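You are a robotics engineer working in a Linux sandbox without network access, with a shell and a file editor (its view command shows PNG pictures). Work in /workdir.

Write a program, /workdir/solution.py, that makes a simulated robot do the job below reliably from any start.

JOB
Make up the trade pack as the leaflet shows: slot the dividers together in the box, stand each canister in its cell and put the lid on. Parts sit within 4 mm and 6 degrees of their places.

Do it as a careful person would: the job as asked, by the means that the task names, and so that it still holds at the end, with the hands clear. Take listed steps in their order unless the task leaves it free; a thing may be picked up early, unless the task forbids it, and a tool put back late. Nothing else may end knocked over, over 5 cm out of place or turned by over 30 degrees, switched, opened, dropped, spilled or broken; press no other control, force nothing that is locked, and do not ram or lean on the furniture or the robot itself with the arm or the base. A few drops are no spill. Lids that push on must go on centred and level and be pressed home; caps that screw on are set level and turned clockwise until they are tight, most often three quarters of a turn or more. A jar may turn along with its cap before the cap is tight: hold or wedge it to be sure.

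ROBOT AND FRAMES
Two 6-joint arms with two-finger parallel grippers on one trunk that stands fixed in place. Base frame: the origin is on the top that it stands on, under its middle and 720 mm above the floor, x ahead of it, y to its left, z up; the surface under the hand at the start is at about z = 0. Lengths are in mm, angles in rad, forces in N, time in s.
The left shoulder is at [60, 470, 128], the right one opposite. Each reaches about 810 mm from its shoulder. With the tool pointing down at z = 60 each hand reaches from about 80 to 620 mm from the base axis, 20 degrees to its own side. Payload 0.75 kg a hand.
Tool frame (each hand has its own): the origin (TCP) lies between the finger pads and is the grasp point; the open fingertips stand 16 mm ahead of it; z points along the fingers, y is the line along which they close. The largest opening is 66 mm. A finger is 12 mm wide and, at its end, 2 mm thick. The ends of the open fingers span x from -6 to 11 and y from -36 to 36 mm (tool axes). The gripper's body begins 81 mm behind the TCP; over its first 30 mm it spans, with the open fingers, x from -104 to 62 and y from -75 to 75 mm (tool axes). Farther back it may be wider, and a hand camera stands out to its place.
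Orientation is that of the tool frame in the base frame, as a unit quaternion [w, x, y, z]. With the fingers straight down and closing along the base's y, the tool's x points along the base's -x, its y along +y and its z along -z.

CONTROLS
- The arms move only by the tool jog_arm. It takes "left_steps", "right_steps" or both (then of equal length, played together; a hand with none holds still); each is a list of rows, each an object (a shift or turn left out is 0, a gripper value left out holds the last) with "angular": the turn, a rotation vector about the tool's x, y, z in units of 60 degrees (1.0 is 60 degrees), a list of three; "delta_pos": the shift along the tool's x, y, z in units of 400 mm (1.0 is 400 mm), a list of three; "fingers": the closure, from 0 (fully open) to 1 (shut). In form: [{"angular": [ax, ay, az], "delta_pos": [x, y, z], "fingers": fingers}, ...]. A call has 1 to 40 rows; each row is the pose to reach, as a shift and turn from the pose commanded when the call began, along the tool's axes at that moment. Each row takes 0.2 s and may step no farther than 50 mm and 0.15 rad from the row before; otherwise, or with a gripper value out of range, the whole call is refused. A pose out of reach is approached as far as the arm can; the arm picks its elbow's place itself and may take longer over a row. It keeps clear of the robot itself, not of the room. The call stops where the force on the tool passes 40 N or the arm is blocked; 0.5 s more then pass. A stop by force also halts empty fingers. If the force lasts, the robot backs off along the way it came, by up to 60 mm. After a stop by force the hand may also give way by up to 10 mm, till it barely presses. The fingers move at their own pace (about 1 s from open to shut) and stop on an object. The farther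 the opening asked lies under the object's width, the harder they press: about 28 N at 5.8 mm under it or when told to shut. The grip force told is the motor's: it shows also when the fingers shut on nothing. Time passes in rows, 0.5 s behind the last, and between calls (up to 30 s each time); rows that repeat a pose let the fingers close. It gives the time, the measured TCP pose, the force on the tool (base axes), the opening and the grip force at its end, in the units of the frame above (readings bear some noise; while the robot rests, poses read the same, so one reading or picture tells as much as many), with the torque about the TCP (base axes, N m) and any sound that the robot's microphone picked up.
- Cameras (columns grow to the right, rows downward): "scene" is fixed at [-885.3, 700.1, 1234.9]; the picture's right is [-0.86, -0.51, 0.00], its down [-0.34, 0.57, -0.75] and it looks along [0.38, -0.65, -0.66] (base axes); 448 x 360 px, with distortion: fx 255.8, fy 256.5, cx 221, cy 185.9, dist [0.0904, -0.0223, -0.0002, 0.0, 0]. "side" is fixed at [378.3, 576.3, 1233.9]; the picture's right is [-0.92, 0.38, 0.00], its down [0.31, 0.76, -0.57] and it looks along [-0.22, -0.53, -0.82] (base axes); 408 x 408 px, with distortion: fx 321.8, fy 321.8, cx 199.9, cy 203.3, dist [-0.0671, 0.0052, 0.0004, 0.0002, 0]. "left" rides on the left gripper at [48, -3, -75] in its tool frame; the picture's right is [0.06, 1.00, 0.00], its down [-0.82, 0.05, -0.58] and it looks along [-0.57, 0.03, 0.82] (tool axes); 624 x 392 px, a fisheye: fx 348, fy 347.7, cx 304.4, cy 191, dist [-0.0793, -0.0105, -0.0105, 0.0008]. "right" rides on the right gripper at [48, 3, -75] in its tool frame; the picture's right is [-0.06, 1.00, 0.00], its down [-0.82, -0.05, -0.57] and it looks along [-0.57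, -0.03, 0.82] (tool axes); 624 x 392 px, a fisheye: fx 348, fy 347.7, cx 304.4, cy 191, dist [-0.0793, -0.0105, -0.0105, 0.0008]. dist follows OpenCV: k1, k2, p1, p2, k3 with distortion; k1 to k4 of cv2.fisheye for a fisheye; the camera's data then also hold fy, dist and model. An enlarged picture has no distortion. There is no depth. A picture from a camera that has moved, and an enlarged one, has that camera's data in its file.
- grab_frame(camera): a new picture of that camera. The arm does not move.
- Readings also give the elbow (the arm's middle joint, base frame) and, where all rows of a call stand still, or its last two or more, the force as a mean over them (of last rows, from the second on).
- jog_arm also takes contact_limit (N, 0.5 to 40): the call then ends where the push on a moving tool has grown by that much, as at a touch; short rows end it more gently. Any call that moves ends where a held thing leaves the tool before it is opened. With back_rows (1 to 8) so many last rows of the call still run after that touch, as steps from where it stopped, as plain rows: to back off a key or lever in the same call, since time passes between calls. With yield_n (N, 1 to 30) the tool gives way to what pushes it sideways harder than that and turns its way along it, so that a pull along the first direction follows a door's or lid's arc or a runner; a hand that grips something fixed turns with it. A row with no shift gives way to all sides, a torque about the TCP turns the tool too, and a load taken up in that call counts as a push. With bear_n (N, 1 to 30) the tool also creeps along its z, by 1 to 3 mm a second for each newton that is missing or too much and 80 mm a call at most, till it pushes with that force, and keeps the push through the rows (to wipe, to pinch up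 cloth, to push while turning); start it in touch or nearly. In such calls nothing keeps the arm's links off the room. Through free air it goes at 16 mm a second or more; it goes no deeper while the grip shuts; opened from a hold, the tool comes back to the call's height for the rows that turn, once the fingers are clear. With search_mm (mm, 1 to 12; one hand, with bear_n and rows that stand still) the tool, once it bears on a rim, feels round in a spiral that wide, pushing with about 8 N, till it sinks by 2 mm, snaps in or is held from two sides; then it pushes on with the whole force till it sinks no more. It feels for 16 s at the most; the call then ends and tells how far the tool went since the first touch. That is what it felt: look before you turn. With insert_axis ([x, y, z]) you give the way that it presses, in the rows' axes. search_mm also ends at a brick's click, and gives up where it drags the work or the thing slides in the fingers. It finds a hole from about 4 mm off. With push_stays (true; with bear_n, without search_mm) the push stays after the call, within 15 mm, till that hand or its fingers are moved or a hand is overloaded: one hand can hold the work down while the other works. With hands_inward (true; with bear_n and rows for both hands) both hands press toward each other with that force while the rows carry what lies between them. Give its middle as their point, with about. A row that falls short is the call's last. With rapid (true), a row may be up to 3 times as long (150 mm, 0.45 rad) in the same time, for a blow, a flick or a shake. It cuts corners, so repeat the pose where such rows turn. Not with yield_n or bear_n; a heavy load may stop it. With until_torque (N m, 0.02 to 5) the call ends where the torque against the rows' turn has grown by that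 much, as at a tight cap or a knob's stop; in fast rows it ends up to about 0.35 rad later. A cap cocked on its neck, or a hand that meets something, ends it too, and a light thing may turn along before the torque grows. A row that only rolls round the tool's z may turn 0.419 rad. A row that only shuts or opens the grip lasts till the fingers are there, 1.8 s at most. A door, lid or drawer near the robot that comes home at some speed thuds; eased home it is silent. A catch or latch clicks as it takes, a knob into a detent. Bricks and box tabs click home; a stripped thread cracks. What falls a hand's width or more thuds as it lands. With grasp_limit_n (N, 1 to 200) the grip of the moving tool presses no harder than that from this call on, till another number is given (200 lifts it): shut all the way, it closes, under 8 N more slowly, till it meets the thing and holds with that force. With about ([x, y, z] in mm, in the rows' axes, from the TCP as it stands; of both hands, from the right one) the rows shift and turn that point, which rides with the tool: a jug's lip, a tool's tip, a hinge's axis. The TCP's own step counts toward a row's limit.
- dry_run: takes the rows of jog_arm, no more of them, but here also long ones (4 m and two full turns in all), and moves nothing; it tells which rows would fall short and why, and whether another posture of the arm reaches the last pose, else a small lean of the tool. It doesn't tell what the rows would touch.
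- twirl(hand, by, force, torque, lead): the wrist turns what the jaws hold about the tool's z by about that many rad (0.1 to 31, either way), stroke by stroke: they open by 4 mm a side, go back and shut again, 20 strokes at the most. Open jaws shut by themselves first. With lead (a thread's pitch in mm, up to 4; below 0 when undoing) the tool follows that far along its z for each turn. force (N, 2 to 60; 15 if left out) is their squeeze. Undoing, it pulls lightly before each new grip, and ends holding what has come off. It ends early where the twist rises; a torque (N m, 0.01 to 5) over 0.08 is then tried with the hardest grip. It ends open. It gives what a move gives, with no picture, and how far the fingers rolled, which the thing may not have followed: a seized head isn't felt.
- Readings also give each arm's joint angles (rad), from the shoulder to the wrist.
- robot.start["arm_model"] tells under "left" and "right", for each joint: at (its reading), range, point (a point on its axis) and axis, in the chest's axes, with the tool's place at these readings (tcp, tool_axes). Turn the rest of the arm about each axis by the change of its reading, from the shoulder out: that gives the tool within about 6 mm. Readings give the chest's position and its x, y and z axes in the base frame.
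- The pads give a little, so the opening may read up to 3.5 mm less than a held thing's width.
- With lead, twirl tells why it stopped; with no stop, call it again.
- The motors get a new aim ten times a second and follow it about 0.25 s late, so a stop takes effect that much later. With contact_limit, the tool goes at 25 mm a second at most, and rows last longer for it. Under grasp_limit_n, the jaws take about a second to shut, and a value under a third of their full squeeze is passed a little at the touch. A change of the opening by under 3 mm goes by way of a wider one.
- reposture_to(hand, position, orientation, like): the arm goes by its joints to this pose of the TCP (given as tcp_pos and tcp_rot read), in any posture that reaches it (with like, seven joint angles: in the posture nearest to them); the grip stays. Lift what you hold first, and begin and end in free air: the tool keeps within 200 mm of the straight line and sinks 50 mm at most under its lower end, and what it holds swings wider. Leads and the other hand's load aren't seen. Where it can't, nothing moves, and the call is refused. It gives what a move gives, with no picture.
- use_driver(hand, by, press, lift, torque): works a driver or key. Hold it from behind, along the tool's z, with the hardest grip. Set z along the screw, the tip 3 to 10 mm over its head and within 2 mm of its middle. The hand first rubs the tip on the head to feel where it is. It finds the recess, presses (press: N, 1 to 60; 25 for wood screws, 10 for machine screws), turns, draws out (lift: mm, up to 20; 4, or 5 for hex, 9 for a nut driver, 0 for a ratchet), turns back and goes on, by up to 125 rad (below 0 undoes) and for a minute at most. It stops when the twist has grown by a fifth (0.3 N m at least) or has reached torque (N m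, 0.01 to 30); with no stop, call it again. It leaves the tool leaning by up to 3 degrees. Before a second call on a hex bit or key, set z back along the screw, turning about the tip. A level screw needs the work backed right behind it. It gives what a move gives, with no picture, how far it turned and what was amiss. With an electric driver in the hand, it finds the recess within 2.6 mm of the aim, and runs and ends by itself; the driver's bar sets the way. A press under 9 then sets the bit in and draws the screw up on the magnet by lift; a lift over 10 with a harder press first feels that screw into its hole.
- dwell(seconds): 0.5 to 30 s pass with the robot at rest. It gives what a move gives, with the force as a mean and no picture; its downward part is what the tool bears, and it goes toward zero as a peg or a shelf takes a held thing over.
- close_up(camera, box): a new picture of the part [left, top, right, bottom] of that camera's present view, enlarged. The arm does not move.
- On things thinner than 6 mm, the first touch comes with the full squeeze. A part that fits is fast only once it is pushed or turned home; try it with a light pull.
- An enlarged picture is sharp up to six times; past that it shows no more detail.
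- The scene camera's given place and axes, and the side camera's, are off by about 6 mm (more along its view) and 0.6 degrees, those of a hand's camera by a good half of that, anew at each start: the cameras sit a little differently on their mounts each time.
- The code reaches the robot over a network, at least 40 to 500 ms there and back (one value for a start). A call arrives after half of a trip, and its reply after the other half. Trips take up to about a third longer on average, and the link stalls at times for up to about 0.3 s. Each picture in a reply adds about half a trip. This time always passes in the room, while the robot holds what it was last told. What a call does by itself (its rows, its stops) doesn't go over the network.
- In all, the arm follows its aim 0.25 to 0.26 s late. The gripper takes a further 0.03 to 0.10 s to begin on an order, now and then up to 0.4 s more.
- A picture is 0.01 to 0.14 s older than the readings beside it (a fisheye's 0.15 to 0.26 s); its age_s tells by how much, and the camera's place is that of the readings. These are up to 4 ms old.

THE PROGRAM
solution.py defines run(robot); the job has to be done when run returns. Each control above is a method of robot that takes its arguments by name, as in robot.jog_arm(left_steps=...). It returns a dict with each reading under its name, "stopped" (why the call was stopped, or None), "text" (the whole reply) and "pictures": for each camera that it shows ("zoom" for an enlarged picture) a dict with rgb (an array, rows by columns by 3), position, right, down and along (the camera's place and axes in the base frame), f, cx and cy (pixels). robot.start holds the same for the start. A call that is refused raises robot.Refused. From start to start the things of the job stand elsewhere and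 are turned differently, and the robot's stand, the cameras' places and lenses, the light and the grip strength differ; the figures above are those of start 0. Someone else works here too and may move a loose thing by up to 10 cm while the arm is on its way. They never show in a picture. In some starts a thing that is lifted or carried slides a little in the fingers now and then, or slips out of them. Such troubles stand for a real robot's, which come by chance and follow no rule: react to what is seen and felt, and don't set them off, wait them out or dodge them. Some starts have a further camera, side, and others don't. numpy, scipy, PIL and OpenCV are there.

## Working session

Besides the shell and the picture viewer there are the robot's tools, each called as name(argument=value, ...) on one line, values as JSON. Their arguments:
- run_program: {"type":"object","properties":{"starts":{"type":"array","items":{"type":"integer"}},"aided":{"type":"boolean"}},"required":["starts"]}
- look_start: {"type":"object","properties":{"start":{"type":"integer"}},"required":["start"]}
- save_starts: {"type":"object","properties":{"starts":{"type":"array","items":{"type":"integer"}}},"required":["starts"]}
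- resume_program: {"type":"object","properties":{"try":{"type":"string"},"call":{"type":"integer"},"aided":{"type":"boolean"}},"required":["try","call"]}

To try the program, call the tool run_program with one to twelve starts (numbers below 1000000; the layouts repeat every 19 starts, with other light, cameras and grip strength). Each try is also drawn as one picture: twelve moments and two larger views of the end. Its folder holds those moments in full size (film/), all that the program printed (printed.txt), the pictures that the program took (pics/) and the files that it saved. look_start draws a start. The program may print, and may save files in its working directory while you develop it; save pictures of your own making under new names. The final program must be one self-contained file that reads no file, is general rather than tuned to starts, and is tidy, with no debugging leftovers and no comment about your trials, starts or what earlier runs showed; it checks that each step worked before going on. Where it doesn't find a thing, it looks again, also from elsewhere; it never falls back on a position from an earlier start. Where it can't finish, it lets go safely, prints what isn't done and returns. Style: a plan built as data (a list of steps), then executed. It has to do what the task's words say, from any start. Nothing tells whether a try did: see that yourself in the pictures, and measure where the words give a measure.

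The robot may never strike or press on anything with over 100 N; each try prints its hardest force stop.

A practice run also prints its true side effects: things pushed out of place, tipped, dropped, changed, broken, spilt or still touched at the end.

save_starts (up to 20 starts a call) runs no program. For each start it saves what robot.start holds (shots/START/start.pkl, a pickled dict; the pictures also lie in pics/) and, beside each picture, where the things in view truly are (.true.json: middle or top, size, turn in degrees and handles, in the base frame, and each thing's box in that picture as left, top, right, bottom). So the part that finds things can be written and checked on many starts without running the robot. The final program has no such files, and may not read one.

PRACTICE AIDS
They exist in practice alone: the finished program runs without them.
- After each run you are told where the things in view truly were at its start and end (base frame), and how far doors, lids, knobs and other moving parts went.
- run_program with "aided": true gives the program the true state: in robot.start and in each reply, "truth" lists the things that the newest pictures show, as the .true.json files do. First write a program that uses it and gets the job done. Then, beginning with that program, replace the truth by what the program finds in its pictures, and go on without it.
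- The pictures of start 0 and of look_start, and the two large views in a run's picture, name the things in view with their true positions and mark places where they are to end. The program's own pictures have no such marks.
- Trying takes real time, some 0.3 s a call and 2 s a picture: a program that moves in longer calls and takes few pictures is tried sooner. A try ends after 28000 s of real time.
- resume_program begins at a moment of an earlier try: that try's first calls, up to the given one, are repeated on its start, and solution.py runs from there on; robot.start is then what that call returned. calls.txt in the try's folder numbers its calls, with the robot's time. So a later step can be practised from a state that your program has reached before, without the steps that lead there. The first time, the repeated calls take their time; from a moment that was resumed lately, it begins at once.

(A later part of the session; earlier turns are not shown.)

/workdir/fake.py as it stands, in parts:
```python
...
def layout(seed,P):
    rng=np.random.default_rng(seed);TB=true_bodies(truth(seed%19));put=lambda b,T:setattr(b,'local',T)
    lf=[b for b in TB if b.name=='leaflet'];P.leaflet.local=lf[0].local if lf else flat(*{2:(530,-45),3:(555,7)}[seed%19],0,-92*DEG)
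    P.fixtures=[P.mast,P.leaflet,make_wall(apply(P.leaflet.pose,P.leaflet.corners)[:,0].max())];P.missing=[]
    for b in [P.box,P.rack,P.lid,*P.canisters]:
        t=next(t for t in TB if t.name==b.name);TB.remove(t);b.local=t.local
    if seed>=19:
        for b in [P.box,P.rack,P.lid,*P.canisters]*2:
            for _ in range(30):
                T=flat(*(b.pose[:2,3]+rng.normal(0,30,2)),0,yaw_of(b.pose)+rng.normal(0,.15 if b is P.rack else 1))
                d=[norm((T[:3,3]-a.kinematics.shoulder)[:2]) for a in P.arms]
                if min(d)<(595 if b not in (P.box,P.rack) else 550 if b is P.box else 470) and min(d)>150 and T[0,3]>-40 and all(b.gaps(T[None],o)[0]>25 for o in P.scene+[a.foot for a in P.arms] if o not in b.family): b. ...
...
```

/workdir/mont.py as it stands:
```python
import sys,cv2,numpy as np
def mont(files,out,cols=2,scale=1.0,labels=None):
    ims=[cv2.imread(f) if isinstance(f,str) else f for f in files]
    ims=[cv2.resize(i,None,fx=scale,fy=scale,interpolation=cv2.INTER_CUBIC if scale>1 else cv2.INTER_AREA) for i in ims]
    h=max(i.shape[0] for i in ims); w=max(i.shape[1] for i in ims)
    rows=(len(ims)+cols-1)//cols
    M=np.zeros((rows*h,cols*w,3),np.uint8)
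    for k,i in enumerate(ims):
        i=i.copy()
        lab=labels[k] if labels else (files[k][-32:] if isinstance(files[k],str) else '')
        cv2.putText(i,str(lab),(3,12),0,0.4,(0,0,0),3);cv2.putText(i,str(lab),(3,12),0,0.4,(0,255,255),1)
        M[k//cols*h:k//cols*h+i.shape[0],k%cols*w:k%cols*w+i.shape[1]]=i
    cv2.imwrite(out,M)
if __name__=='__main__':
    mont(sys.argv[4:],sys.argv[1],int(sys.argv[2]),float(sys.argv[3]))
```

View /workdir/v/a.png

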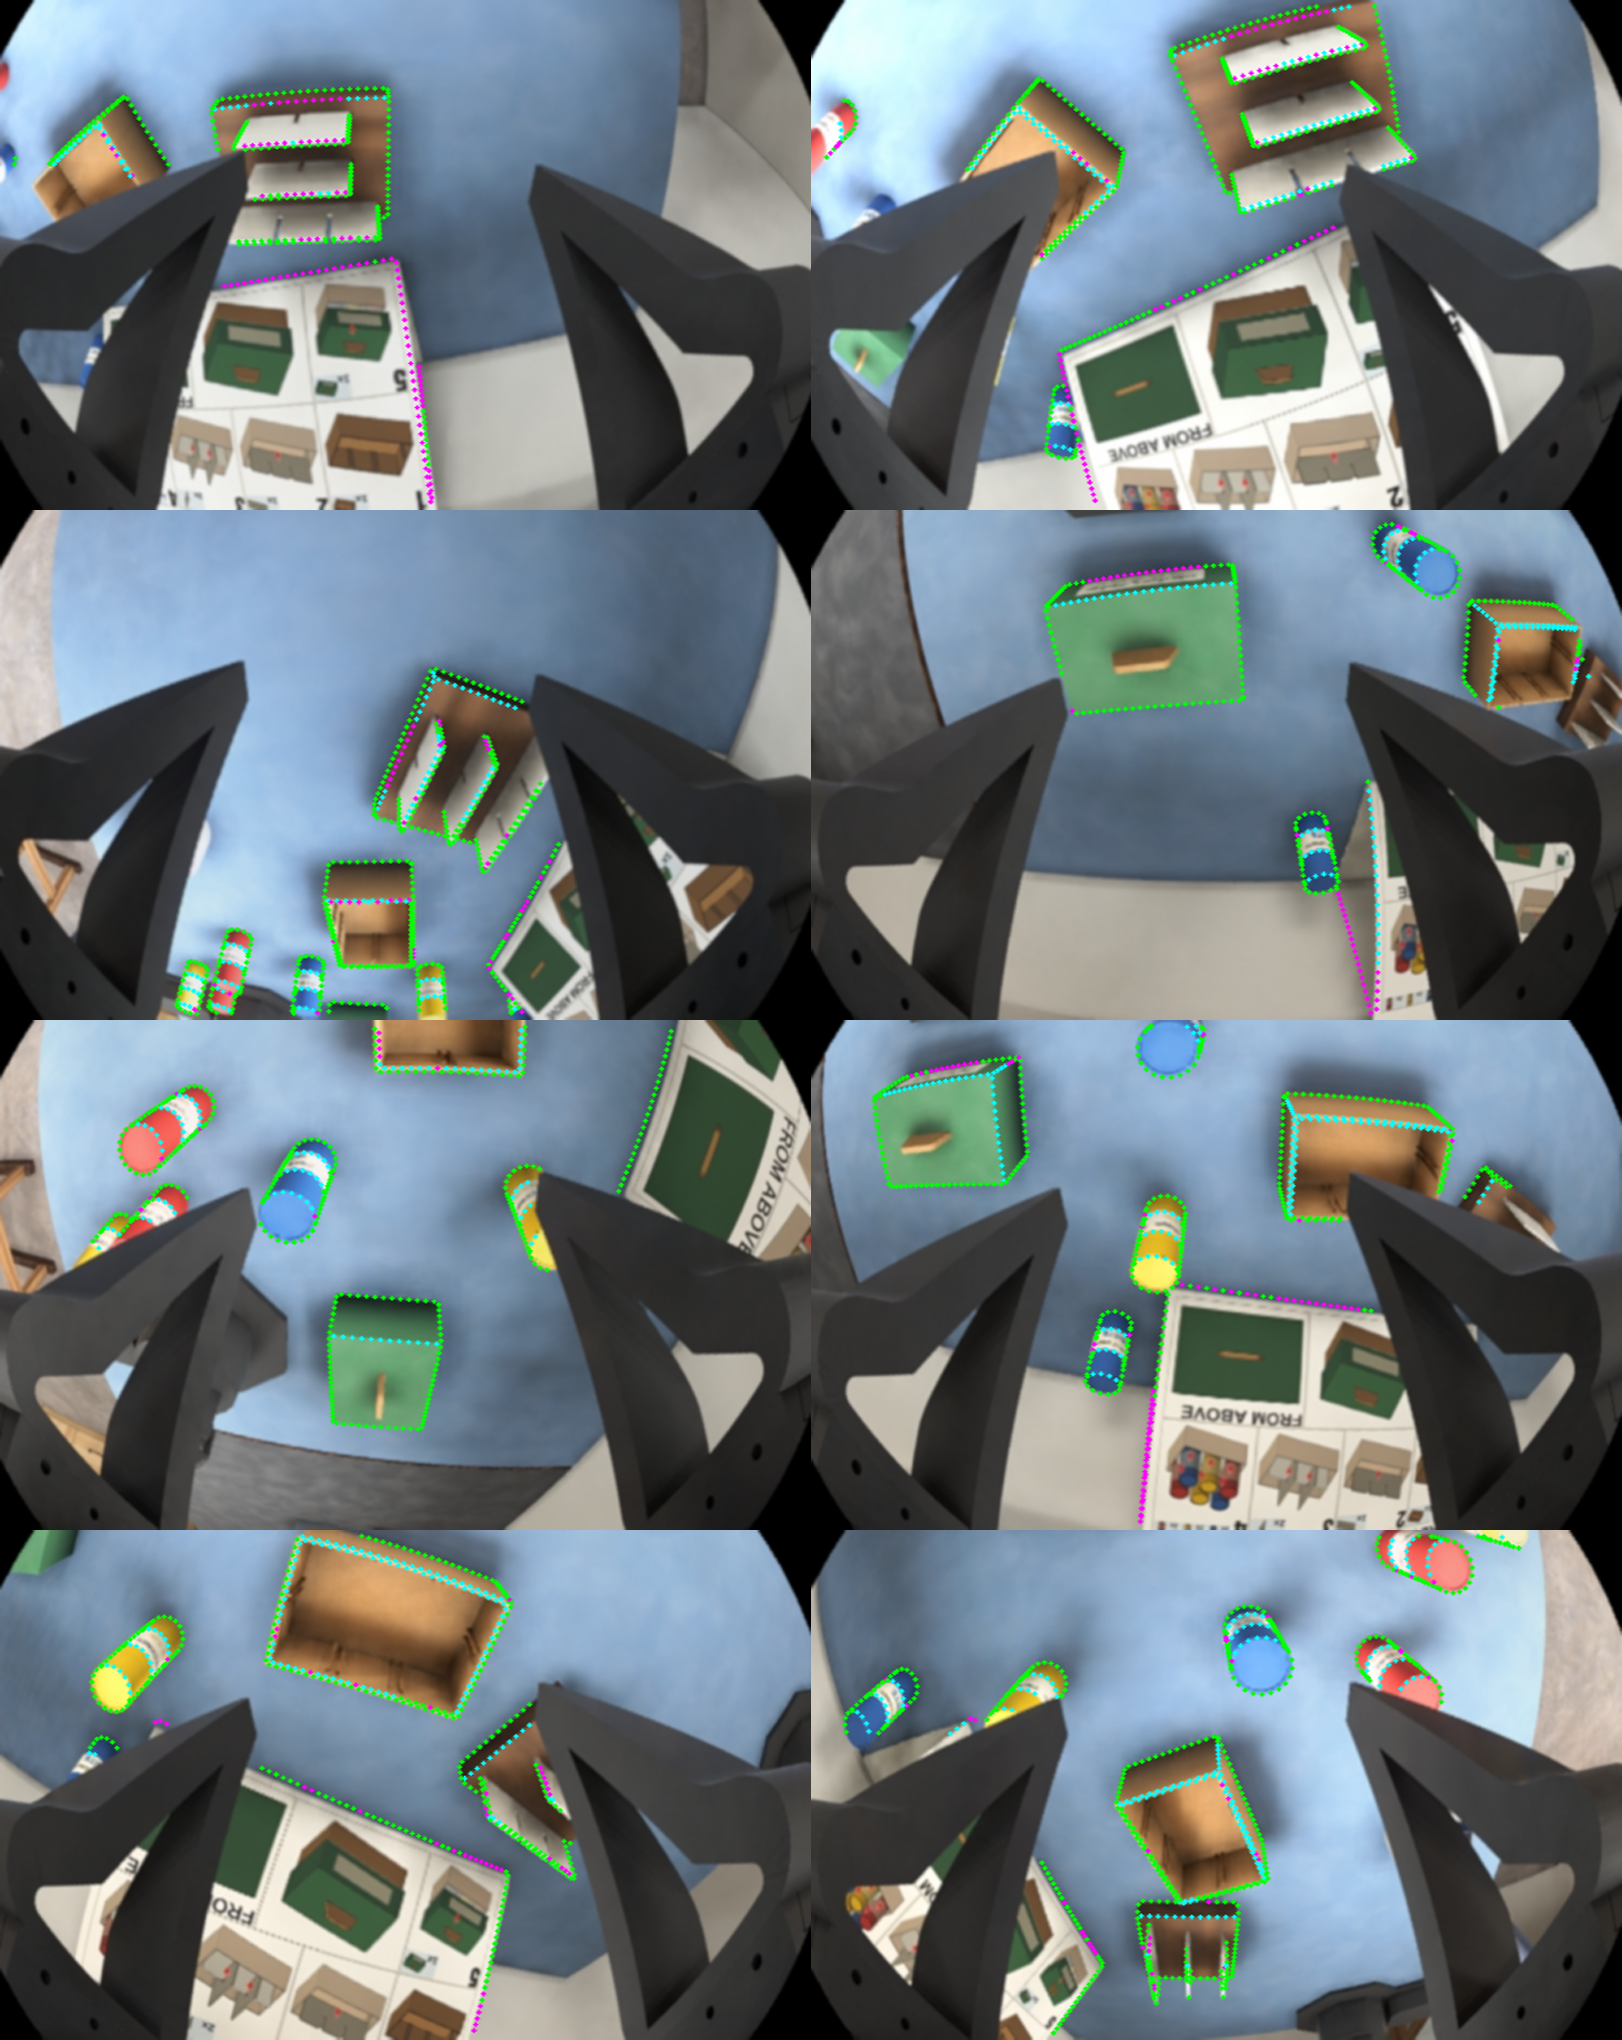

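run_program(starts=[1,2,7,14,4,5,6,8,9,16], aided=true)

```text
start 1: the program ran to its end; ended at 624 s after 352 calls; force stops 0; side effects: none; picture: runs/012_start1/film.png
truly, at the start (base frame, mm): trade box middle [436.0, -72.0, 29.0], turned 91.0 degrees; long divider middle [405.0, 186.0, 40.0], turned -94.0 degrees; short divider middle [360.0, 189.0, 40.0], turned -94.0 degrees; short divider middle [315.0, 192.0, 40.0], turned -94.0 degrees; red canister middle [213.0, -49.0, 47.0], turned 105.0 degrees; red canister middle [331.0, -282.0, 47.0], turned 104.0 degrees; yellow canister middle [278.0, -101.0, 47.0], turned -122.0 degrees; yellow canister middle [326.0, 16.0, 47.0], turned 19.0 degrees; blue canister middle [444.0, -411.0, 47.0], turned -27.0 degrees; blue canister middle [180.0, -358.0, 47.0], turned -128.0 degrees; trade box lid middle [592.0, -210.0, 42.0], turned 103.0 degrees; divider rack middle [360.0, 189.0, 12.0], turned -94.0 degrees; leaflet middle [623.0, 153.0, 133.0], turned -87.0 degrees
truly, at the end (base frame, mm): trade box middle [171.0, 38.0, 29.0], turned 52.0 degrees; long divider middle [171.0, 38.0, 38.0], turned -128.0 degrees; short divider middle [157.0, 20.0, 38.0], turned -38.0 degrees; short divider middle [185.0, 56.0, 38.0], turned -38.0 degrees; red canister middle [182.0, 87.0, 51.0], turned 95.0 degrees; red canister middle [161.0, -10.0, 51.0], turned 170.0 degrees; yellow canister middle [189.0, 24.0, 51.0], turned -180.0 degrees; yellow canister middle [154.0, 52.0, 51.0], turned 0.0 degrees; blue canister middle [217.0, 60.0, 51.0], turned 67.0 degrees; blue canister middle [125.0, 18.0, 51.0], turned -65.0 degrees; trade box lid middle [170.0, 38.0, 85.0], turned 52.0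 degrees; divider rack middle [361.0, 189.0, 12.0], turned -94.0 degrees
real 763 s cpu 96 s

start 2: the program ran to its end; ended at 600 s after 355 calls; force stops 0; side effects: none; picture: runs/012_start2/film.png
truly, at the start (base frame, mm): trade box middle [249.0, -75.0, 29.0], turned -79.0 degrees; long divider middle [346.0, 132.0, 40.0], turned -101.0 degrees; short divider middle [302.0, 140.0, 40.0], turned -101.0 degrees; short divider middle [258.0, 148.0, 40.0], turned -101.0 degrees; red canister middle [67.0, -208.0, 47.0], turned -83.0 degrees; red canister middle [40.0, -306.0, 47.0], turned -110.0 degrees; yellow canister middle [355.0, -234.0, 47.0], turned 120.0 degrees; yellow canister middle [-28.0, -347.0, 47.0], turned -124.0 degrees; blue canister middle [176.0, -246.0, 47.0], turned 144.0 degrees; blue canister middle [518.0, -277.0, 47.0], turned 156.0 degrees; trade box lid middle [268.0, -452.0, 42.0], turned 96.0 degrees; divider rack middle [302.0, 140.0, 12.0], turned -101.0 degrees
truly, at the end (base frame, mm): trade box middle [178.0, -15.0, 29.0], turned -79.0 degrees; long divider middle [178.0, -15.0, 38.0], turned -79.0 degrees; short divider middle [183.0, -37.0, 38.0], turned -169.0 degrees; short divider middle [174.0, 7.0, 38.0], turned -169.0 degrees; red canister middle [148.0, 24.0, 51.0], turned -114.0 degrees; red canister middle [209.0, -54.0, 51.0], turned -156.0 degrees; yellow canister middle [157.0, -20.0, 51.0], turned 131.0 degrees; yellow canister middle [200.0, -11.0, 51.0], turned 174.0 degrees; blue canister middle [165.0, -65.0, 51.0], turned 136.0 degrees; blue canister middle [190.0, 33.0, 51.0], turned 112.0 degrees; trade box lid middle [179.0, -14.0, 85.0], turned -79.0 degrees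; divider rack middle [302.0, 140.0, 12.0], turned -101.0 degrees
real 739 s cpu 97 s

start 7: the program ran to its end; ended at 647 s after 354 calls; force stops 0; side effects: none; picture: runs/012_start7/film.png
truly, at the start (base frame, mm): trade box middle [173.0, 36.0, 29.0], turned 89.0 degrees; long divider middle [227.0, 211.0, 40.0], turned -127.0 degrees; short divider middle [191.0, 238.0, 40.0], turned -127.0 degrees; short divider middle [155.0, 265.0, 40.0], turned -127.0 degrees; red canister middle [109.0, -147.0, 47.0], turned -158.0 degrees; red canister middle [151.0, -76.0, 47.0], turned -171.0 degrees; yellow canister middle [278.0, -322.0, 47.0], turned -25.0 degrees; yellow canister middle [98.0, -311.0, 47.0], turned -149.0 degrees; blue canister middle [480.0, -97.0, 47.0], turned 134.0 degrees; blue canister middle [190.0, -196.0, 47.0], turned -63.0 degrees; trade box lid middle [306.0, -182.0, 42.0], turned -77.0 degrees; leaflet middle [431.0, 195.0, 133.0], turned -93.0 degrees; divider rack middle [191.0, 238.0, 12.0], turned -127.0 degrees
truly, at the end (base frame, mm): trade box middle [176.0, 37.0, 29.0], turned 89.0 degrees; long divider middle [176.0, 36.0, 38.0], turned -90.0 degrees; short divider middle [175.0, 14.0, 38.0], turned 0.0 degrees; short divider middle [177.0, 59.0, 38.0], turned 0.0 degrees; red canister middle [155.0, 81.0, 51.0], turned 168.0 degrees; red canister middle [198.0, -8.0, 51.0], turned 158.0 degrees; yellow canister middle [155.0, 37.0, 51.0], turned 78.0 degrees; yellow canister middle [199.0, 36.0, 51.0], turned -174.0 degrees; blue canister middle [200.0, 82.0, 51.0], turned -78.0 degrees; trade box lid middle [177.0, 36.0, 85.0], turned -91.0 degrees; divider rack middle [194.0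, 236.0, 12.0], turned -127.0 degrees; leaflet middle [431.0, 195.0, 133.0], turned -93.0 degrees
real 810 s cpu 107 s

start 14: the program ran to its end; ended at 605 s after 356 calls; force stops 0; side effects: none; picture: runs/012_start14/film.png
truly, at the start (base frame, mm): trade box middle [216.0, -124.0, 29.0], turned -86.0 degrees; long divider middle [397.0, 132.0, 40.0], turned -75.0 degrees; short divider middle [354.0, 121.0, 40.0], turned -75.0 degrees; short divider middle [310.0, 110.0, 40.0], turned -75.0 degrees; red canister middle [253.0, -390.0, 47.0], turned -86.0 degrees; red canister middle [522.0, -487.0, 47.0], turned 61.0 degrees; yellow canister middle [392.0, -49.0, 47.0], turned 112.0 degrees; yellow canister middle [269.0, -242.0, 47.0], turned -129.0 degrees; blue canister middle [224.0, 13.0, 47.0], turned 58.0 degrees; blue canister middle [400.0, -244.0, 47.0], turned -154.0 degrees; trade box lid middle [612.0, -305.0, 42.0], turned 107.0 degrees; divider rack middle [354.0, 121.0, 12.0], turned -75.0 degrees; leaflet middle [593.0, 91.0, 133.0], turned -78.0 degrees
truly, at the end (base frame, mm): trade box middle [168.0, -58.0, 29.0], turned -47.0 degrees; long divider middle [169.0, -58.0, 38.0], turned -47.0 degrees; short divider middle [184.0, -75.0, 38.0], turned -137.0 degrees; short divider middle [153.0, -41.0, 38.0], turned -137.0 degrees; red canister middle [122.0, -41.0, 51.0], turned -16.0 degrees; red canister middle [215.0, -76.0, 51.0], turned 54.0 degrees; yellow canister middle [184.0, -42.0, 51.0], turned 144.0 degrees; yellow canister middle [153.0, -73.0, 51.0], turned -81.0 degrees; blue canister middle [182.0, -106.0, 51.0], turned 70.0 degrees; blue canister middle [154.0, -10.0, 51.0], turned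 -106.0 degrees; trade box lid middle [168.0, -59.0, 85.0], turned -47.0 degrees; divider rack middle [354.0, 121.0, 12.0], turned -75.0 degrees
real 752 s cpu 99 s

start 4: the program ran to its end; ended at 563 s after 326 calls; force stops 0; side effects: none; picture: runs/012_start4/film.png
truly, at the start (base frame, mm): trade box middle [282.0, 26.0, 29.0], turned -107.0 degrees; long divider middle [324.0, 217.0, 40.0], turned -111.0 degrees; short divider middle [282.0, 232.0, 40.0], turned -111.0 degrees; short divider middle [240.0, 248.0, 40.0], turned -111.0 degrees; red canister middle [152.0, -58.0, 47.0], turned -73.0 degrees; red canister middle [130.0, -355.0, 47.0], turned 175.0 degrees; yellow canister middle [158.0, 91.0, 47.0], turned -76.0 degrees; yellow canister middle [221.0, -247.0, 47.0], turned -142.0 degrees; blue canister middle [388.0, 53.0, 47.0], turned -81.0 degrees; blue canister middle [329.0, -125.0, 47.0], turned 23.0 degrees; trade box lid middle [381.0, -275.0, 42.0], turned 146.0 degrees; divider rack middle [282.0, 232.0, 12.0], turned -111.0 degrees; leaflet middle [537.0, 136.0, 133.0], turned -88.0 degrees
truly, at the end (base frame, mm): trade box middle [285.0, 24.0, 29.0], turned -106.0 degrees; long divider middle [285.0, 24.0, 38.0], turned -106.0 degrees; short divider middle [292.0, 46.0, 38.0], turned -16.0 degrees; short divider middle [279.0, 2.0, 38.0], turned -16.0 degrees; red canister middle [277.0, 73.0, 51.0], turned -48.0 degrees; red canister middle [295.0, -25.0, 51.0], turned 136.0 degrees; yellow canister middle [264.0, 30.0, 51.0], turned -67.0 degrees; yellow canister middle [306.0, 19.0, 51.0], turned -80.0 degrees; blue canister middle [252.0, -15.0, 51.0], turned -83.0 degrees; blue canister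 middle [321.0, 61.0, 51.0], turned -3.0 degrees; trade box lid middle [286.0, 24.0, 85.0], turned -106.0 degrees; divider rack middle [284.0, 232.0, 12.0], turned -111.0 degrees; leaflet middle [537.0, 136.0, 133.0], turned -88.0 degrees
real 728 s cpu 95 s

start 5: the program ran to its end; ended at 615 s after 340 calls; force stops 0; side effects: none; picture: runs/012_start5/film.png
truly, at the start (base frame, mm): trade box middle [218.0, 18.0, 29.0], turned -77.0 degrees; long divider middle [420.0, 174.0, 40.0], turned -83.0 degrees; short divider middle [375.0, 168.0, 40.0], turned -83.0 degrees; short divider middle [331.0, 163.0, 40.0], turned -83.0 degrees; red canister middle [169.0, 143.0, 47.0], turned -64.0 degrees; red canister middle [350.0, -254.0, 47.0], turned -3.0 degrees; yellow canister middle [421.0, -107.0, 47.0], turned 81.0 degrees; yellow canister middle [314.0, -170.0, 47.0], turned 31.0 degrees; blue canister middle [236.0, -214.0, 47.0], turned 111.0 degrees; blue canister middle [122.0, -185.0, 47.0], turned 174.0 degrees; trade box lid middle [523.0, -212.0, 42.0], turned -96.0 degrees; divider rack middle [375.0, 168.0, 12.0], turned -83.0 degrees; leaflet middle [594.0, 160.0, 133.0], turned -90.0 degrees
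truly, at the end (base frame, mm): trade box middle [221.0, 19.0, 29.0], turned -76.0 degrees; long divider middle [222.0, 19.0, 38.0], turned -76.0 degrees; short divider middle [227.0, -2.0, 38.0], turned 14.0 degrees; short divider middle [216.0, 41.0, 38.0], turned 14.0 degrees; red canister middle [190.0, 57.0, 51.0], turned -25.0 degrees; red canister middle [252.0, -19.0, 51.0], turned 23.0 degrees; yellow canister middle [245.0, 24.0, 51.0], turned 94.0 degrees; yellow canister middle [201.0, 14.0, 51.0], turned 35.0 degrees; blue canister middle [234.0, 68.0, 51.0], turned 120.0 degrees; blue canister middle [211.0, -30.0, 51.0], turned 159.0 degrees; trade box lid middle [222.0, 20.0, 85.0], turned -76.0 degrees; divider rack middle [375.0, 168.0, 12.0], turned -83.0 degrees
real 766 s cpu 98 s

start 6: the program ran to its end; ended at 601 s after 323 calls; force stops 0; side effects: none; picture: runs/012_start6/film.png
truly, at the start (base frame, mm): trade box middle [268.0, 49.0, 29.0], turned 81.0 degrees; long divider middle [334.0, 265.0, 40.0], turned -92.0 degrees; short divider middle [289.0, 266.0, 40.0], turned -92.0 degrees; short divider middle [244.0, 267.0, 40.0], turned -92.0 degrees; red canister middle [209.0, -259.0, 47.0], turned 170.0 degrees; red canister middle [121.0, 6.0, 47.0], turned -104.0 degrees; yellow canister middle [123.0, 166.0, 47.0], turned -161.0 degrees; yellow canister middle [108.0, -66.0, 47.0], turned -93.0 degrees; blue canister middle [-2.0, -117.0, 47.0], turned 108.0 degrees; blue canister middle [247.0, -103.0, 47.0], turned 170.0 degrees; trade box lid middle [419.0, -114.0, 42.0], turned -170.0 degrees; leaflet middle [487.0, 210.0, 133.0], turned -91.0 degrees; divider rack middle [289.0, 266.0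, 12.0], turned -92.0 degrees
truly, at the end (base frame, mm): trade box middle [208.0, 0.0, 29.0], turned 102.0 degrees; long divider middle [208.0, 0.0, 38.0], turned -78.0 degrees; short divider middle [203.0, 22.0, 38.0], turned 12.0 degrees; short divider middle [213.0, -22.0, 38.0], turned 12.0 degrees; red canister middle [177.0, 39.0, 51.0], turned 160.0 degrees; red canister middle [239.0, -38.0, 51.0], turned -63.0 degrees; yellow canister middle [187.0, -4.0, 51.0], turned 153.0 degrees; yellow canister middle [230.0, 6.0, 51.0], turned -156.0 degrees; blue canister middle [196.0, -47.0, 51.0], turned 106.0 degrees; blue canister middle [221.0, 49.0, 51.0], turned 161.0 degrees; trade box lid middle [208.0, 1.0, 85.0], turned 102.0 degrees; divider rack middle [290.0, 266.0, 12.0], turned -92.0 degrees; leaflet middle [487.0, 210.0, 133.0], turned -91.0 degrees
real 725 s cpu 93 s

start 8: the program ran to its end; ended at 328 s after 197 calls; force stops 0; side effects: none; picture: runs/012_start8/film.png
truly, at the start (base frame, mm): trade box middle [251.0, 120.0, 29.0], turned 2.0 degrees; long divider middle [298.0, 310.0, 40.0], turned -96.0 degrees; short divider middle [253.0, 315.0, 40.0], turned -96.0 degrees; short divider middle [208.0, 319.0, 40.0], turned -96.0 degrees; red canister middle [264.0, -125.0, 47.0], turned 57.0 degrees; red canister middle [125.0, -9.0, 47.0], turned 55.0 degrees; yellow canister middle [380.0, -171.0, 47.0], turned -118.0 degrees; yellow canister middle [343.0, -76.0, 47.0], turned 102.0 degrees; blue canister middle [411.0, -243.0, 47.0], turned -142.0 degrees; blue canister middle [251.0, -3.0, 47.0], turned 63.0 degrees; trade box lid middle [90.0, -241.0, 42.0], turned -97.0 degrees; leaflet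 middle [531.0, 104.0, 133.0], turned -105.0 degrees; divider rack middle [253.0, 315.0, 12.0], turned -96.0 degrees
truly, at the end (base frame, mm): trade box middle [244.0, -10.0, 29.0], turned -158.0 degrees; long divider middle [244.0, -10.0, 38.0], turned 22.0 degrees; short divider middle [223.0, -19.0, 38.0], turned -68.0 degrees; short divider middle [265.0, -2.0, 38.0], turned -68.0 degrees; red canister middle [264.0, -125.0, 47.0], turned 57.0 degrees; red canister middle [125.0, -9.0, 47.0], turned 55.0 degrees; yellow canister middle [380.0, -171.0, 47.0], turned -118.0 degrees; yellow canister middle [253.0, -32.0, 51.0], turned 109.0 degrees; blue canister middle [411.0, -243.0, 47.0], turned -142.0 degrees; blue canister middle [144.0, -95.0, 47.0], turned 67.0 degrees; trade box lid middle [90.0, -241.0, 42.0], turned -97.0 degrees; leaflet middle [531.0, 104.0, 133.0], turned -105.0 degrees; divider rack middle [254.0, 315.0, 12.0], turned -95.0 degrees
second yellow canister in its cell: it is not where it was.
second yellow canister in its cell: it is not where it was.
second yellow canister in its cell: it is not where it was.
real 461 s cpu 63 s

start 9: the program ran to its end; ended at 619 s after 340 calls; force stops 0; side effects: none; picture: runs/012_start9/film.png
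truly, at the start (base frame, mm): trade box middle [277.0, 76.0, 29.0], turned -22.0 degrees; long divider middle [450.0, 244.0, 40.0], turned -120.0 degrees; short divider middle [411.0, 267.0, 40.0], turned -120.0 degrees; short divider middle [373.0, 290.0, 40.0], turned -120.0 degrees; red canister middle [337.0, -268.0, 47.0], turned 71.0 degrees; red canister middle [336.0, -359.0, 47.0], turned 0.0 degrees; yellow canister middle [114.0, -223.0, 47.0], turned 26.0 degrees; yellow canister middle [138.0, -84.0, 47.0], turned -3.0 degrees; blue canister middle [414.0, 98.0, 47.0], turned 100.0 degrees; blue canister middle [489.0, 39.0, 47.0], turned 147.0 degrees; trade box lid middle [514.0, -210.0, 42.0], turned 49.0 degrees; divider rack middle [411.0, 267.0, 12.0], turned -120.0 degrees; leaflet middle [631.0, 121.0, 133.0], turned -90.0 degrees
truly, at the end (base frame, mm): trade box middle [241.0, 16.0, 29.0], turned -17.0 degrees; long divider middle [242.0, 16.0, 38.0], turned 163.0 degrees; short divider middle [263.0, 9.0, 38.0], turned -107.0 degrees; short divider middle [220.0, 23.0, 38.0], turned -107.0 degrees; red canister middle [193.0, 8.0, 51.0], turned 160.0 degrees; red canister middle [291.0, 26.0, 51.0], turned 102.0 degrees; yellow canister middle [249.0, 38.0, 51.0], turned 60.0 degrees; yellow canister middle [236.0, -5.0, 51.0], turned -50.0 degrees; blue canister middle [279.0, -18.0, 51.0], turned 79.0 degrees; blue canister middle [206.0, 50.0, 51.0], turned 130.0 degrees; trade box lid middle [241.0, 17.0, 85.0], turned -17.0 degrees; divider rack middle [412.0, 267.0, 12.0], turned -121.0 degrees
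box within reach of both hands: it is not where it was.
real 737 s cpu 97 s

start 16: the program ran to its end; ended at 207 s after 86 calls; force stops 0; side effects: none; picture: runs/012_start16/film.png
truly, at the start (base frame, mm): trade box middle [316.0, 31.0, 29.0], turned 31.0 degrees; long divider middle [471.0, 271.0, 40.0], turned -92.0 degrees; short divider middle [426.0, 272.0, 40.0], turned -92.0 degrees; short divider middle [381.0, 274.0, 40.0], turned -92.0 degrees; red canister middle [479.0, 69.0, 47.0], turned -94.0 degrees; red canister middle [319.0, -238.0, 47.0], turned -156.0 degrees; yellow canister middle [311.0, -170.0, 47.0], turned -65.0 degrees; yellow canister middle [245.0, -248.0, 47.0], turned -75.0 degrees; blue canister middle [231.0, -93.0, 47.0], turned 68.0 degrees; blue canister middle [328.0, -389.0, 47.0], turned -89.0 degrees; trade box lid middle [495.0, -316.0, 42.0], turned 66.0 degrees; divider rack middle [426.0, 272.0, 12.0], turned -92.0 degrees; leaflet middle [650.0, 95.0, 133.0], turned -90.0 degrees
truly, at the end (base frame, mm): trade box middle [211.0, -1.0, 29.0], turned -149.0 degrees; long divider middle [212.0, -1.0, 38.0], turned -149.0 degrees; short divider middle [425.0, 272.0, 40.0], turned -92.0 degrees; short divider middle [380.0, 273.0, 40.0], turned -92.0 degrees; red canister middle [479.0, 69.0, 47.0], turned -94.0 degrees; red canister middle [319.0, -238.0, 47.0], turned -156.0 degrees; yellow canister middle [311.0, -170.0, 47.0], turned -65.0 degrees; yellow canister middle [245.0, -248.0, 47.0], turned -75.0 degrees; blue canister middle [231.0, -93.0, 47.0], turned 68.0 degrees; blue canister middle [328.0, -389.0, 47.0], turned -89.0 degrees; trade box lid middle [495.0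, -316.0, 42.0], turned 66.0 degrees; divider rack middle [425.0, 272.0, 12.0], turned -92.0 degrees; leaflet middle [650.0, 95.0, 133.0], turned -90.0 degrees
first short divider slotted in: it is not where it was.
first short divider slotted in: it is not where it was.
first short divider slotted in: it is not where it was.
real 247 s cpu 32 s
```

```bash
cd /workdir && sed -i 's/2:(530,-45)/2:(545,-8)/' fake.py; for s in 8 16; do echo "--- $s"; tail -n 13 runs/012_start$s/notes.txt | cut -c1-200; done; grep -B5 -A6 TROUBLE runs/012_start9/notes.txt | cut -c1-200; grep -h '!!\|gone\|JAM' runs/012*/notes.txt | cut -c1-250; python3 mont.py v/a.png 2 1 $(ls runs/012_start8/o*.jpg | tail -3 | head -1) $(ls runs/012_start16/o*.jpg | tail -3| head -1) $(ls runs/012_start9/o*.jpg | head -1) runs/011_start13/o124_l.jpg
```

```text
--- 8
[189] TROUBLE it is not where it was
[189] == pick yellow canister right [ 388.38 -168.41   47.  ] lean 0.0 73.95 67.23
[191] locate yellow canister 0.89/121/0.18 [-0.5  0.1  0. ] tools [-0.1 -0.   0.2]
[191] gone yellow canister [ 388.14 -168.89   47.  ] 0.18
[193] locate yellow canister 0.00/0/0.81 [-0.  0.  0.] tools [0. 0. 0.]
[193] find yellow canister [ 388.31 -168.42   46.41] 0.86 134 0.78
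[193] find yellow canister [ 388.31 -168.42   46.41] 0.86 134 0.78
[193] TROUBLE it is not where it was
[193] == pick yellow canister right [ 388.37 -168.39   47.  ] lean 0.0 61.49 67.23
[195] locate yellow canister 0.91/123/0.07 [-0.4  0.2  0. ] tools [-0.  -0.   0.1]
[195] gone yellow canister [ 388.   -168.63   47.  ] 0.07
[197] locate yellow canister 0.00/0/0.33 [0. 0. 0.] tools [-0.  0.  0.]
[197] TROUBLE it is not where it was
--- 16
[80] find rack [440.44 285.2   11.61] 0.36 193 0.59
[80] find rack [440.74 263.9   16.8 ] 0.27 144 0.67
[80] find rack [412.29 244.04   8.22] 0.19 163 0.4
[80] TROUBLE it is not where it was
[82] find rack [426.54 270.84  10.96] 0.64 143 0.69
[82] == pick short divider left [383.51 273.52  39.46] lean 0.0 -92.65 -58.78
[84] locate short divider 0.41/75/0.81 [ 0.4 -0.   0.1] tools [-0.1  0.2  1.7]
[86] locate short divider 0.36/113/0.75 [0.2 0.7 0.2] tools [ 0.1  0.  -0.2]
[86] find rack [412.68 285.18  13.87] 0.37 237 0.43
[86] find rack [430.61 324.58  13.62] 0.16 162 0.67
[86] find rack [405.51 318.04   8.39] 0.06 168 0.46
[86] find rack [460.37 281.44  12.51] 0.12 121 0.53
[86] TROUBLE it is not where it was
[30] box to [230.   0.] 157.67 48.77 [ 0.   80.13] 0
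[30] == pick box left [279.59  72.31  29.  ] lean 0.0 -22.33 -22.33
[32] locate box 0.03/104/-0.25 [  0.6 -14.4   0. ] tools [0.1 1.4 1.8]
[32] find box [223.     9.19  28.23] 0.12 27 0.85
[32] find box [233.35  -7.82  28.42] 0.31 23 0.97
[32] TROUBLE it is not where it was
[34] find box [238.06  14.11  29.7 ] 0.94 99 0.98
[34] == pick long divider left [454.43 239.7   40.  ] lean 0.0 59.01 -17.45
[36] locate long divider 0.90/97/0.98 [-1.   0.2 -0.2] tools [-0.4 -0.1  3.5]
[38] locate long divider 0.88/114/1.00 [ 0.2 -0.8  0.2] tools [-1.1 -0.3  9.9]
[40] locate long divider 0.93/90/1.00 [-0.9 -0.1 -0.5] tools [ 0.7  0.2 -5.6]
[41] grasp error [ 1.1  -0.32  0.23 -0.22  0.11  0.23]
[150] gone rack [277.35 233.41  12.06] -0.03
[204] JAM
[170] JAM
[187] gone yellow canister [ 387.92 -168.76   47.01] 0.17
[191] gone yellow canister [ 388.14 -168.89   47.  ] 0.18
[195] gone yellow canister [ 388.   -168.63   47.  ] 0.07
```

View /workdir/v/a.png

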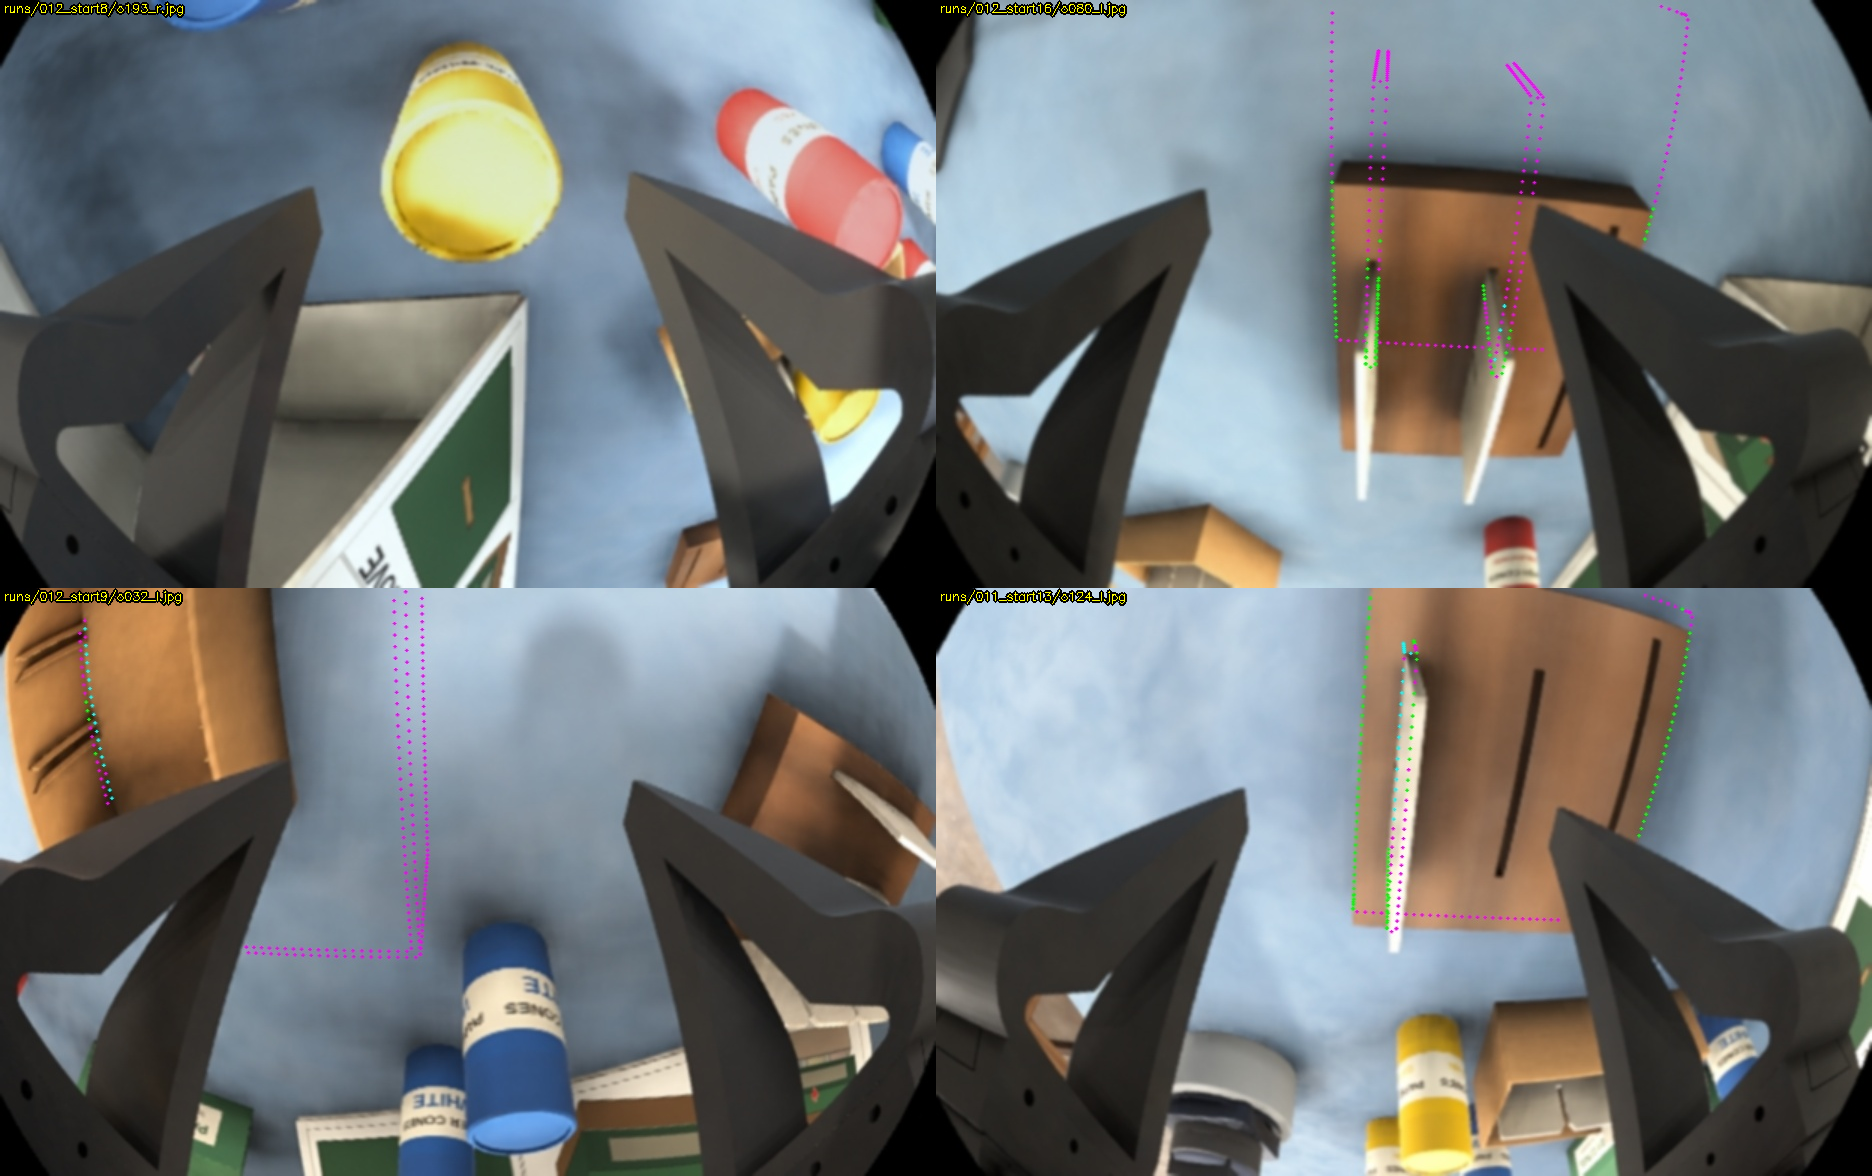

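```bash
cd /workdir && grep -n "" runs/012_start16/notes.txt | sed -n '12,62p' | grep -v "miss\|find rack.* 0\.[0-4][0-9] " | cut -c1-170; ls runs/012_start16/o*.jpg | tail -8; python3 mont.py v/a.png 3 0.7 $(ls runs/012_start16/o*.jpg | tail -6) runs/012_start9/o036_l.jpg runs/012_start9/o038_l.jpg runs/012_start9/o040_l.jpg
```

```text
12:[30] offsets [-0.8  -0.62  0.2   2.34  0.05  1.91]
13:[30] offsets [-0.07 -0.03 -0.42  0.92  0.23 -0.19]
14:[30] leaflet [652.   96.  132.5] 745 []
15:[30] box to [210.   0.] 30.81 51.04 [ 3.27 57.41] 0
16:[30] == pick box left [315.99  30.77  29.  ] lean 0.0 -149.19 30.81
17:[32] locate box 1.00/146/1.00 [0.3 1.  0. ] tools [ 0.  -0.1  1.5]
18:[34] locate box 1.00/141/1.00 [ 0.1  0.1 -0. ] tools [ 0. -0. -0.]
19:[36] locate box 1.00/161/1.00 [-0.1 -0.  -0. ] tools [-0.  0. -0.]
20:[37] grasp error [-0.89 -1.26  5.08  0.49 -0.05 -0.09]
21:[38] gripped 2.1
22:[45] locate box 0.79/150/1.00 [-0.1  0.8 -0. ] tools [-0.  -0.1 -1.3]
23:[45] == pick long divider left [471.39 271.47  40.  ] lean 0.0 -91.57 -149.14
24:[47] locate long divider 0.99/103/0.98 [-0.5  0.2  0.1] tools [-0.   0.1  3.2]
25:[49] locate long divider 0.99/115/0.97 [-0.7  0.3  0. ] tools [-0.3  0.   2.9]
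26:[51] locate long divider 0.97/135/1.00 [-1.  -0.3 -0.1] tools [-0.4  0.   3.1]
27:[52] grasp error [-0.39 -0.24  2.15  0.02 -0.23 -0.4 ]
28:[53] gripped 2.1
29:[58] locate box 0.99/221/0.97 [ 4.9 -0.3  0. ] long divider 0.96/352/1.00 [ 3.9  0.2 -6.3] tools [ 0.7 -2.2 -0.6] [-2.7 -1.   0.9]
31:[61] locate box 0.99/214/0.97 [-0.5  0.  -0. ] long divider 0.94/354/0.98 [ 0.1 -0.  -0.5] tools [-0.2 -0.2 -0.2] [-0.1  0.2 -1.2]
33:[64] locate box 0.99/203/1.00 [-2.2 -0.3  0. ] long divider 0.94/362/0.95 [4.2 0.1 0.6] tools [-0.2  1.6  0.1] [1.8 0.3 1.5]
35:[67] locate box 0.99/203/0.94 [-0.8 -0.4 -0. ] long divider 0.94/350/0.94 [ 1.4 -0.  -0.2] tools [-0.2  0.7 -0.1] [ 0.7  0.1 -0.2]
37:[70] locate box 0.95/284/0.89 [ 0.7 -0.3  0. ] long divider 0.88/251/0.88 [-0.3  0.2  0. ] tools [-0.  -0.7  0.2] [-0.7  0.  -0.2]
39:[74] locate box 0.98/339/0.90 [-0.5  0.2 -0. ] long divider 0.86/242/0.95 [-0.  -0.8  0.2] tools [0.2 0.2 0.1] [ 0.3 -0.2 -0.9]
41:[74] == pick short divider left [383.99 281.85  39.43] lean 0.0 -91.25 -58.78
42:[76] locate short divider 0.41/116/0.68 [-0.1 -1.9 -0. ] tools [-0.2  0.1  1.5]
43:[78] locate short divider 0.36/110/0.61 [-0.4  0.1  0.1] tools [-0.   0.3  7.1]
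45:[78] find rack [427.14 348.61  12.32] 0.53 180 0.74
46:[78] TROUBLE it is not where it was
47:[78] == pick short divider left [384.06 351.11  39.46] lean 0.0 -92.42 -58.78
48:[80] locate short divider 0.31/115/-0.51 [ 0.1 -0.3  0. ] tools [-0.2  0.   0.4]
52:[80] TROUBLE it is not where it was
53:[82] find rack [426.54 270.84  10.96] 0.64 143 0.69
54:[82] == pick short divider left [383.51 273.52  39.46] lean 0.0 -92.65 -58.78
55:[84] locate short divider 0.41/75/0.81 [ 0.4 -0.   0.1] tools [-0.1  0.2  1.7]
56:[86] locate short divider 0.36/113/0.75 [0.2 0.7 0.2] tools [ 0.1  0.  -0.2]
61:[86] TROUBLE it is not where it was
runs/012_start16/o070_r.jpg
runs/012_start16/o074_l.jpg
runs/012_start16/o074_r.jpg
runs/012_start16/o076_l.jpg
runs/012_start16/o078_l.jpg
runs/012_start16/o080_l.jpg
runs/012_start16/o084_l.jpg
runs/012_start16/o086_l.jpg
```

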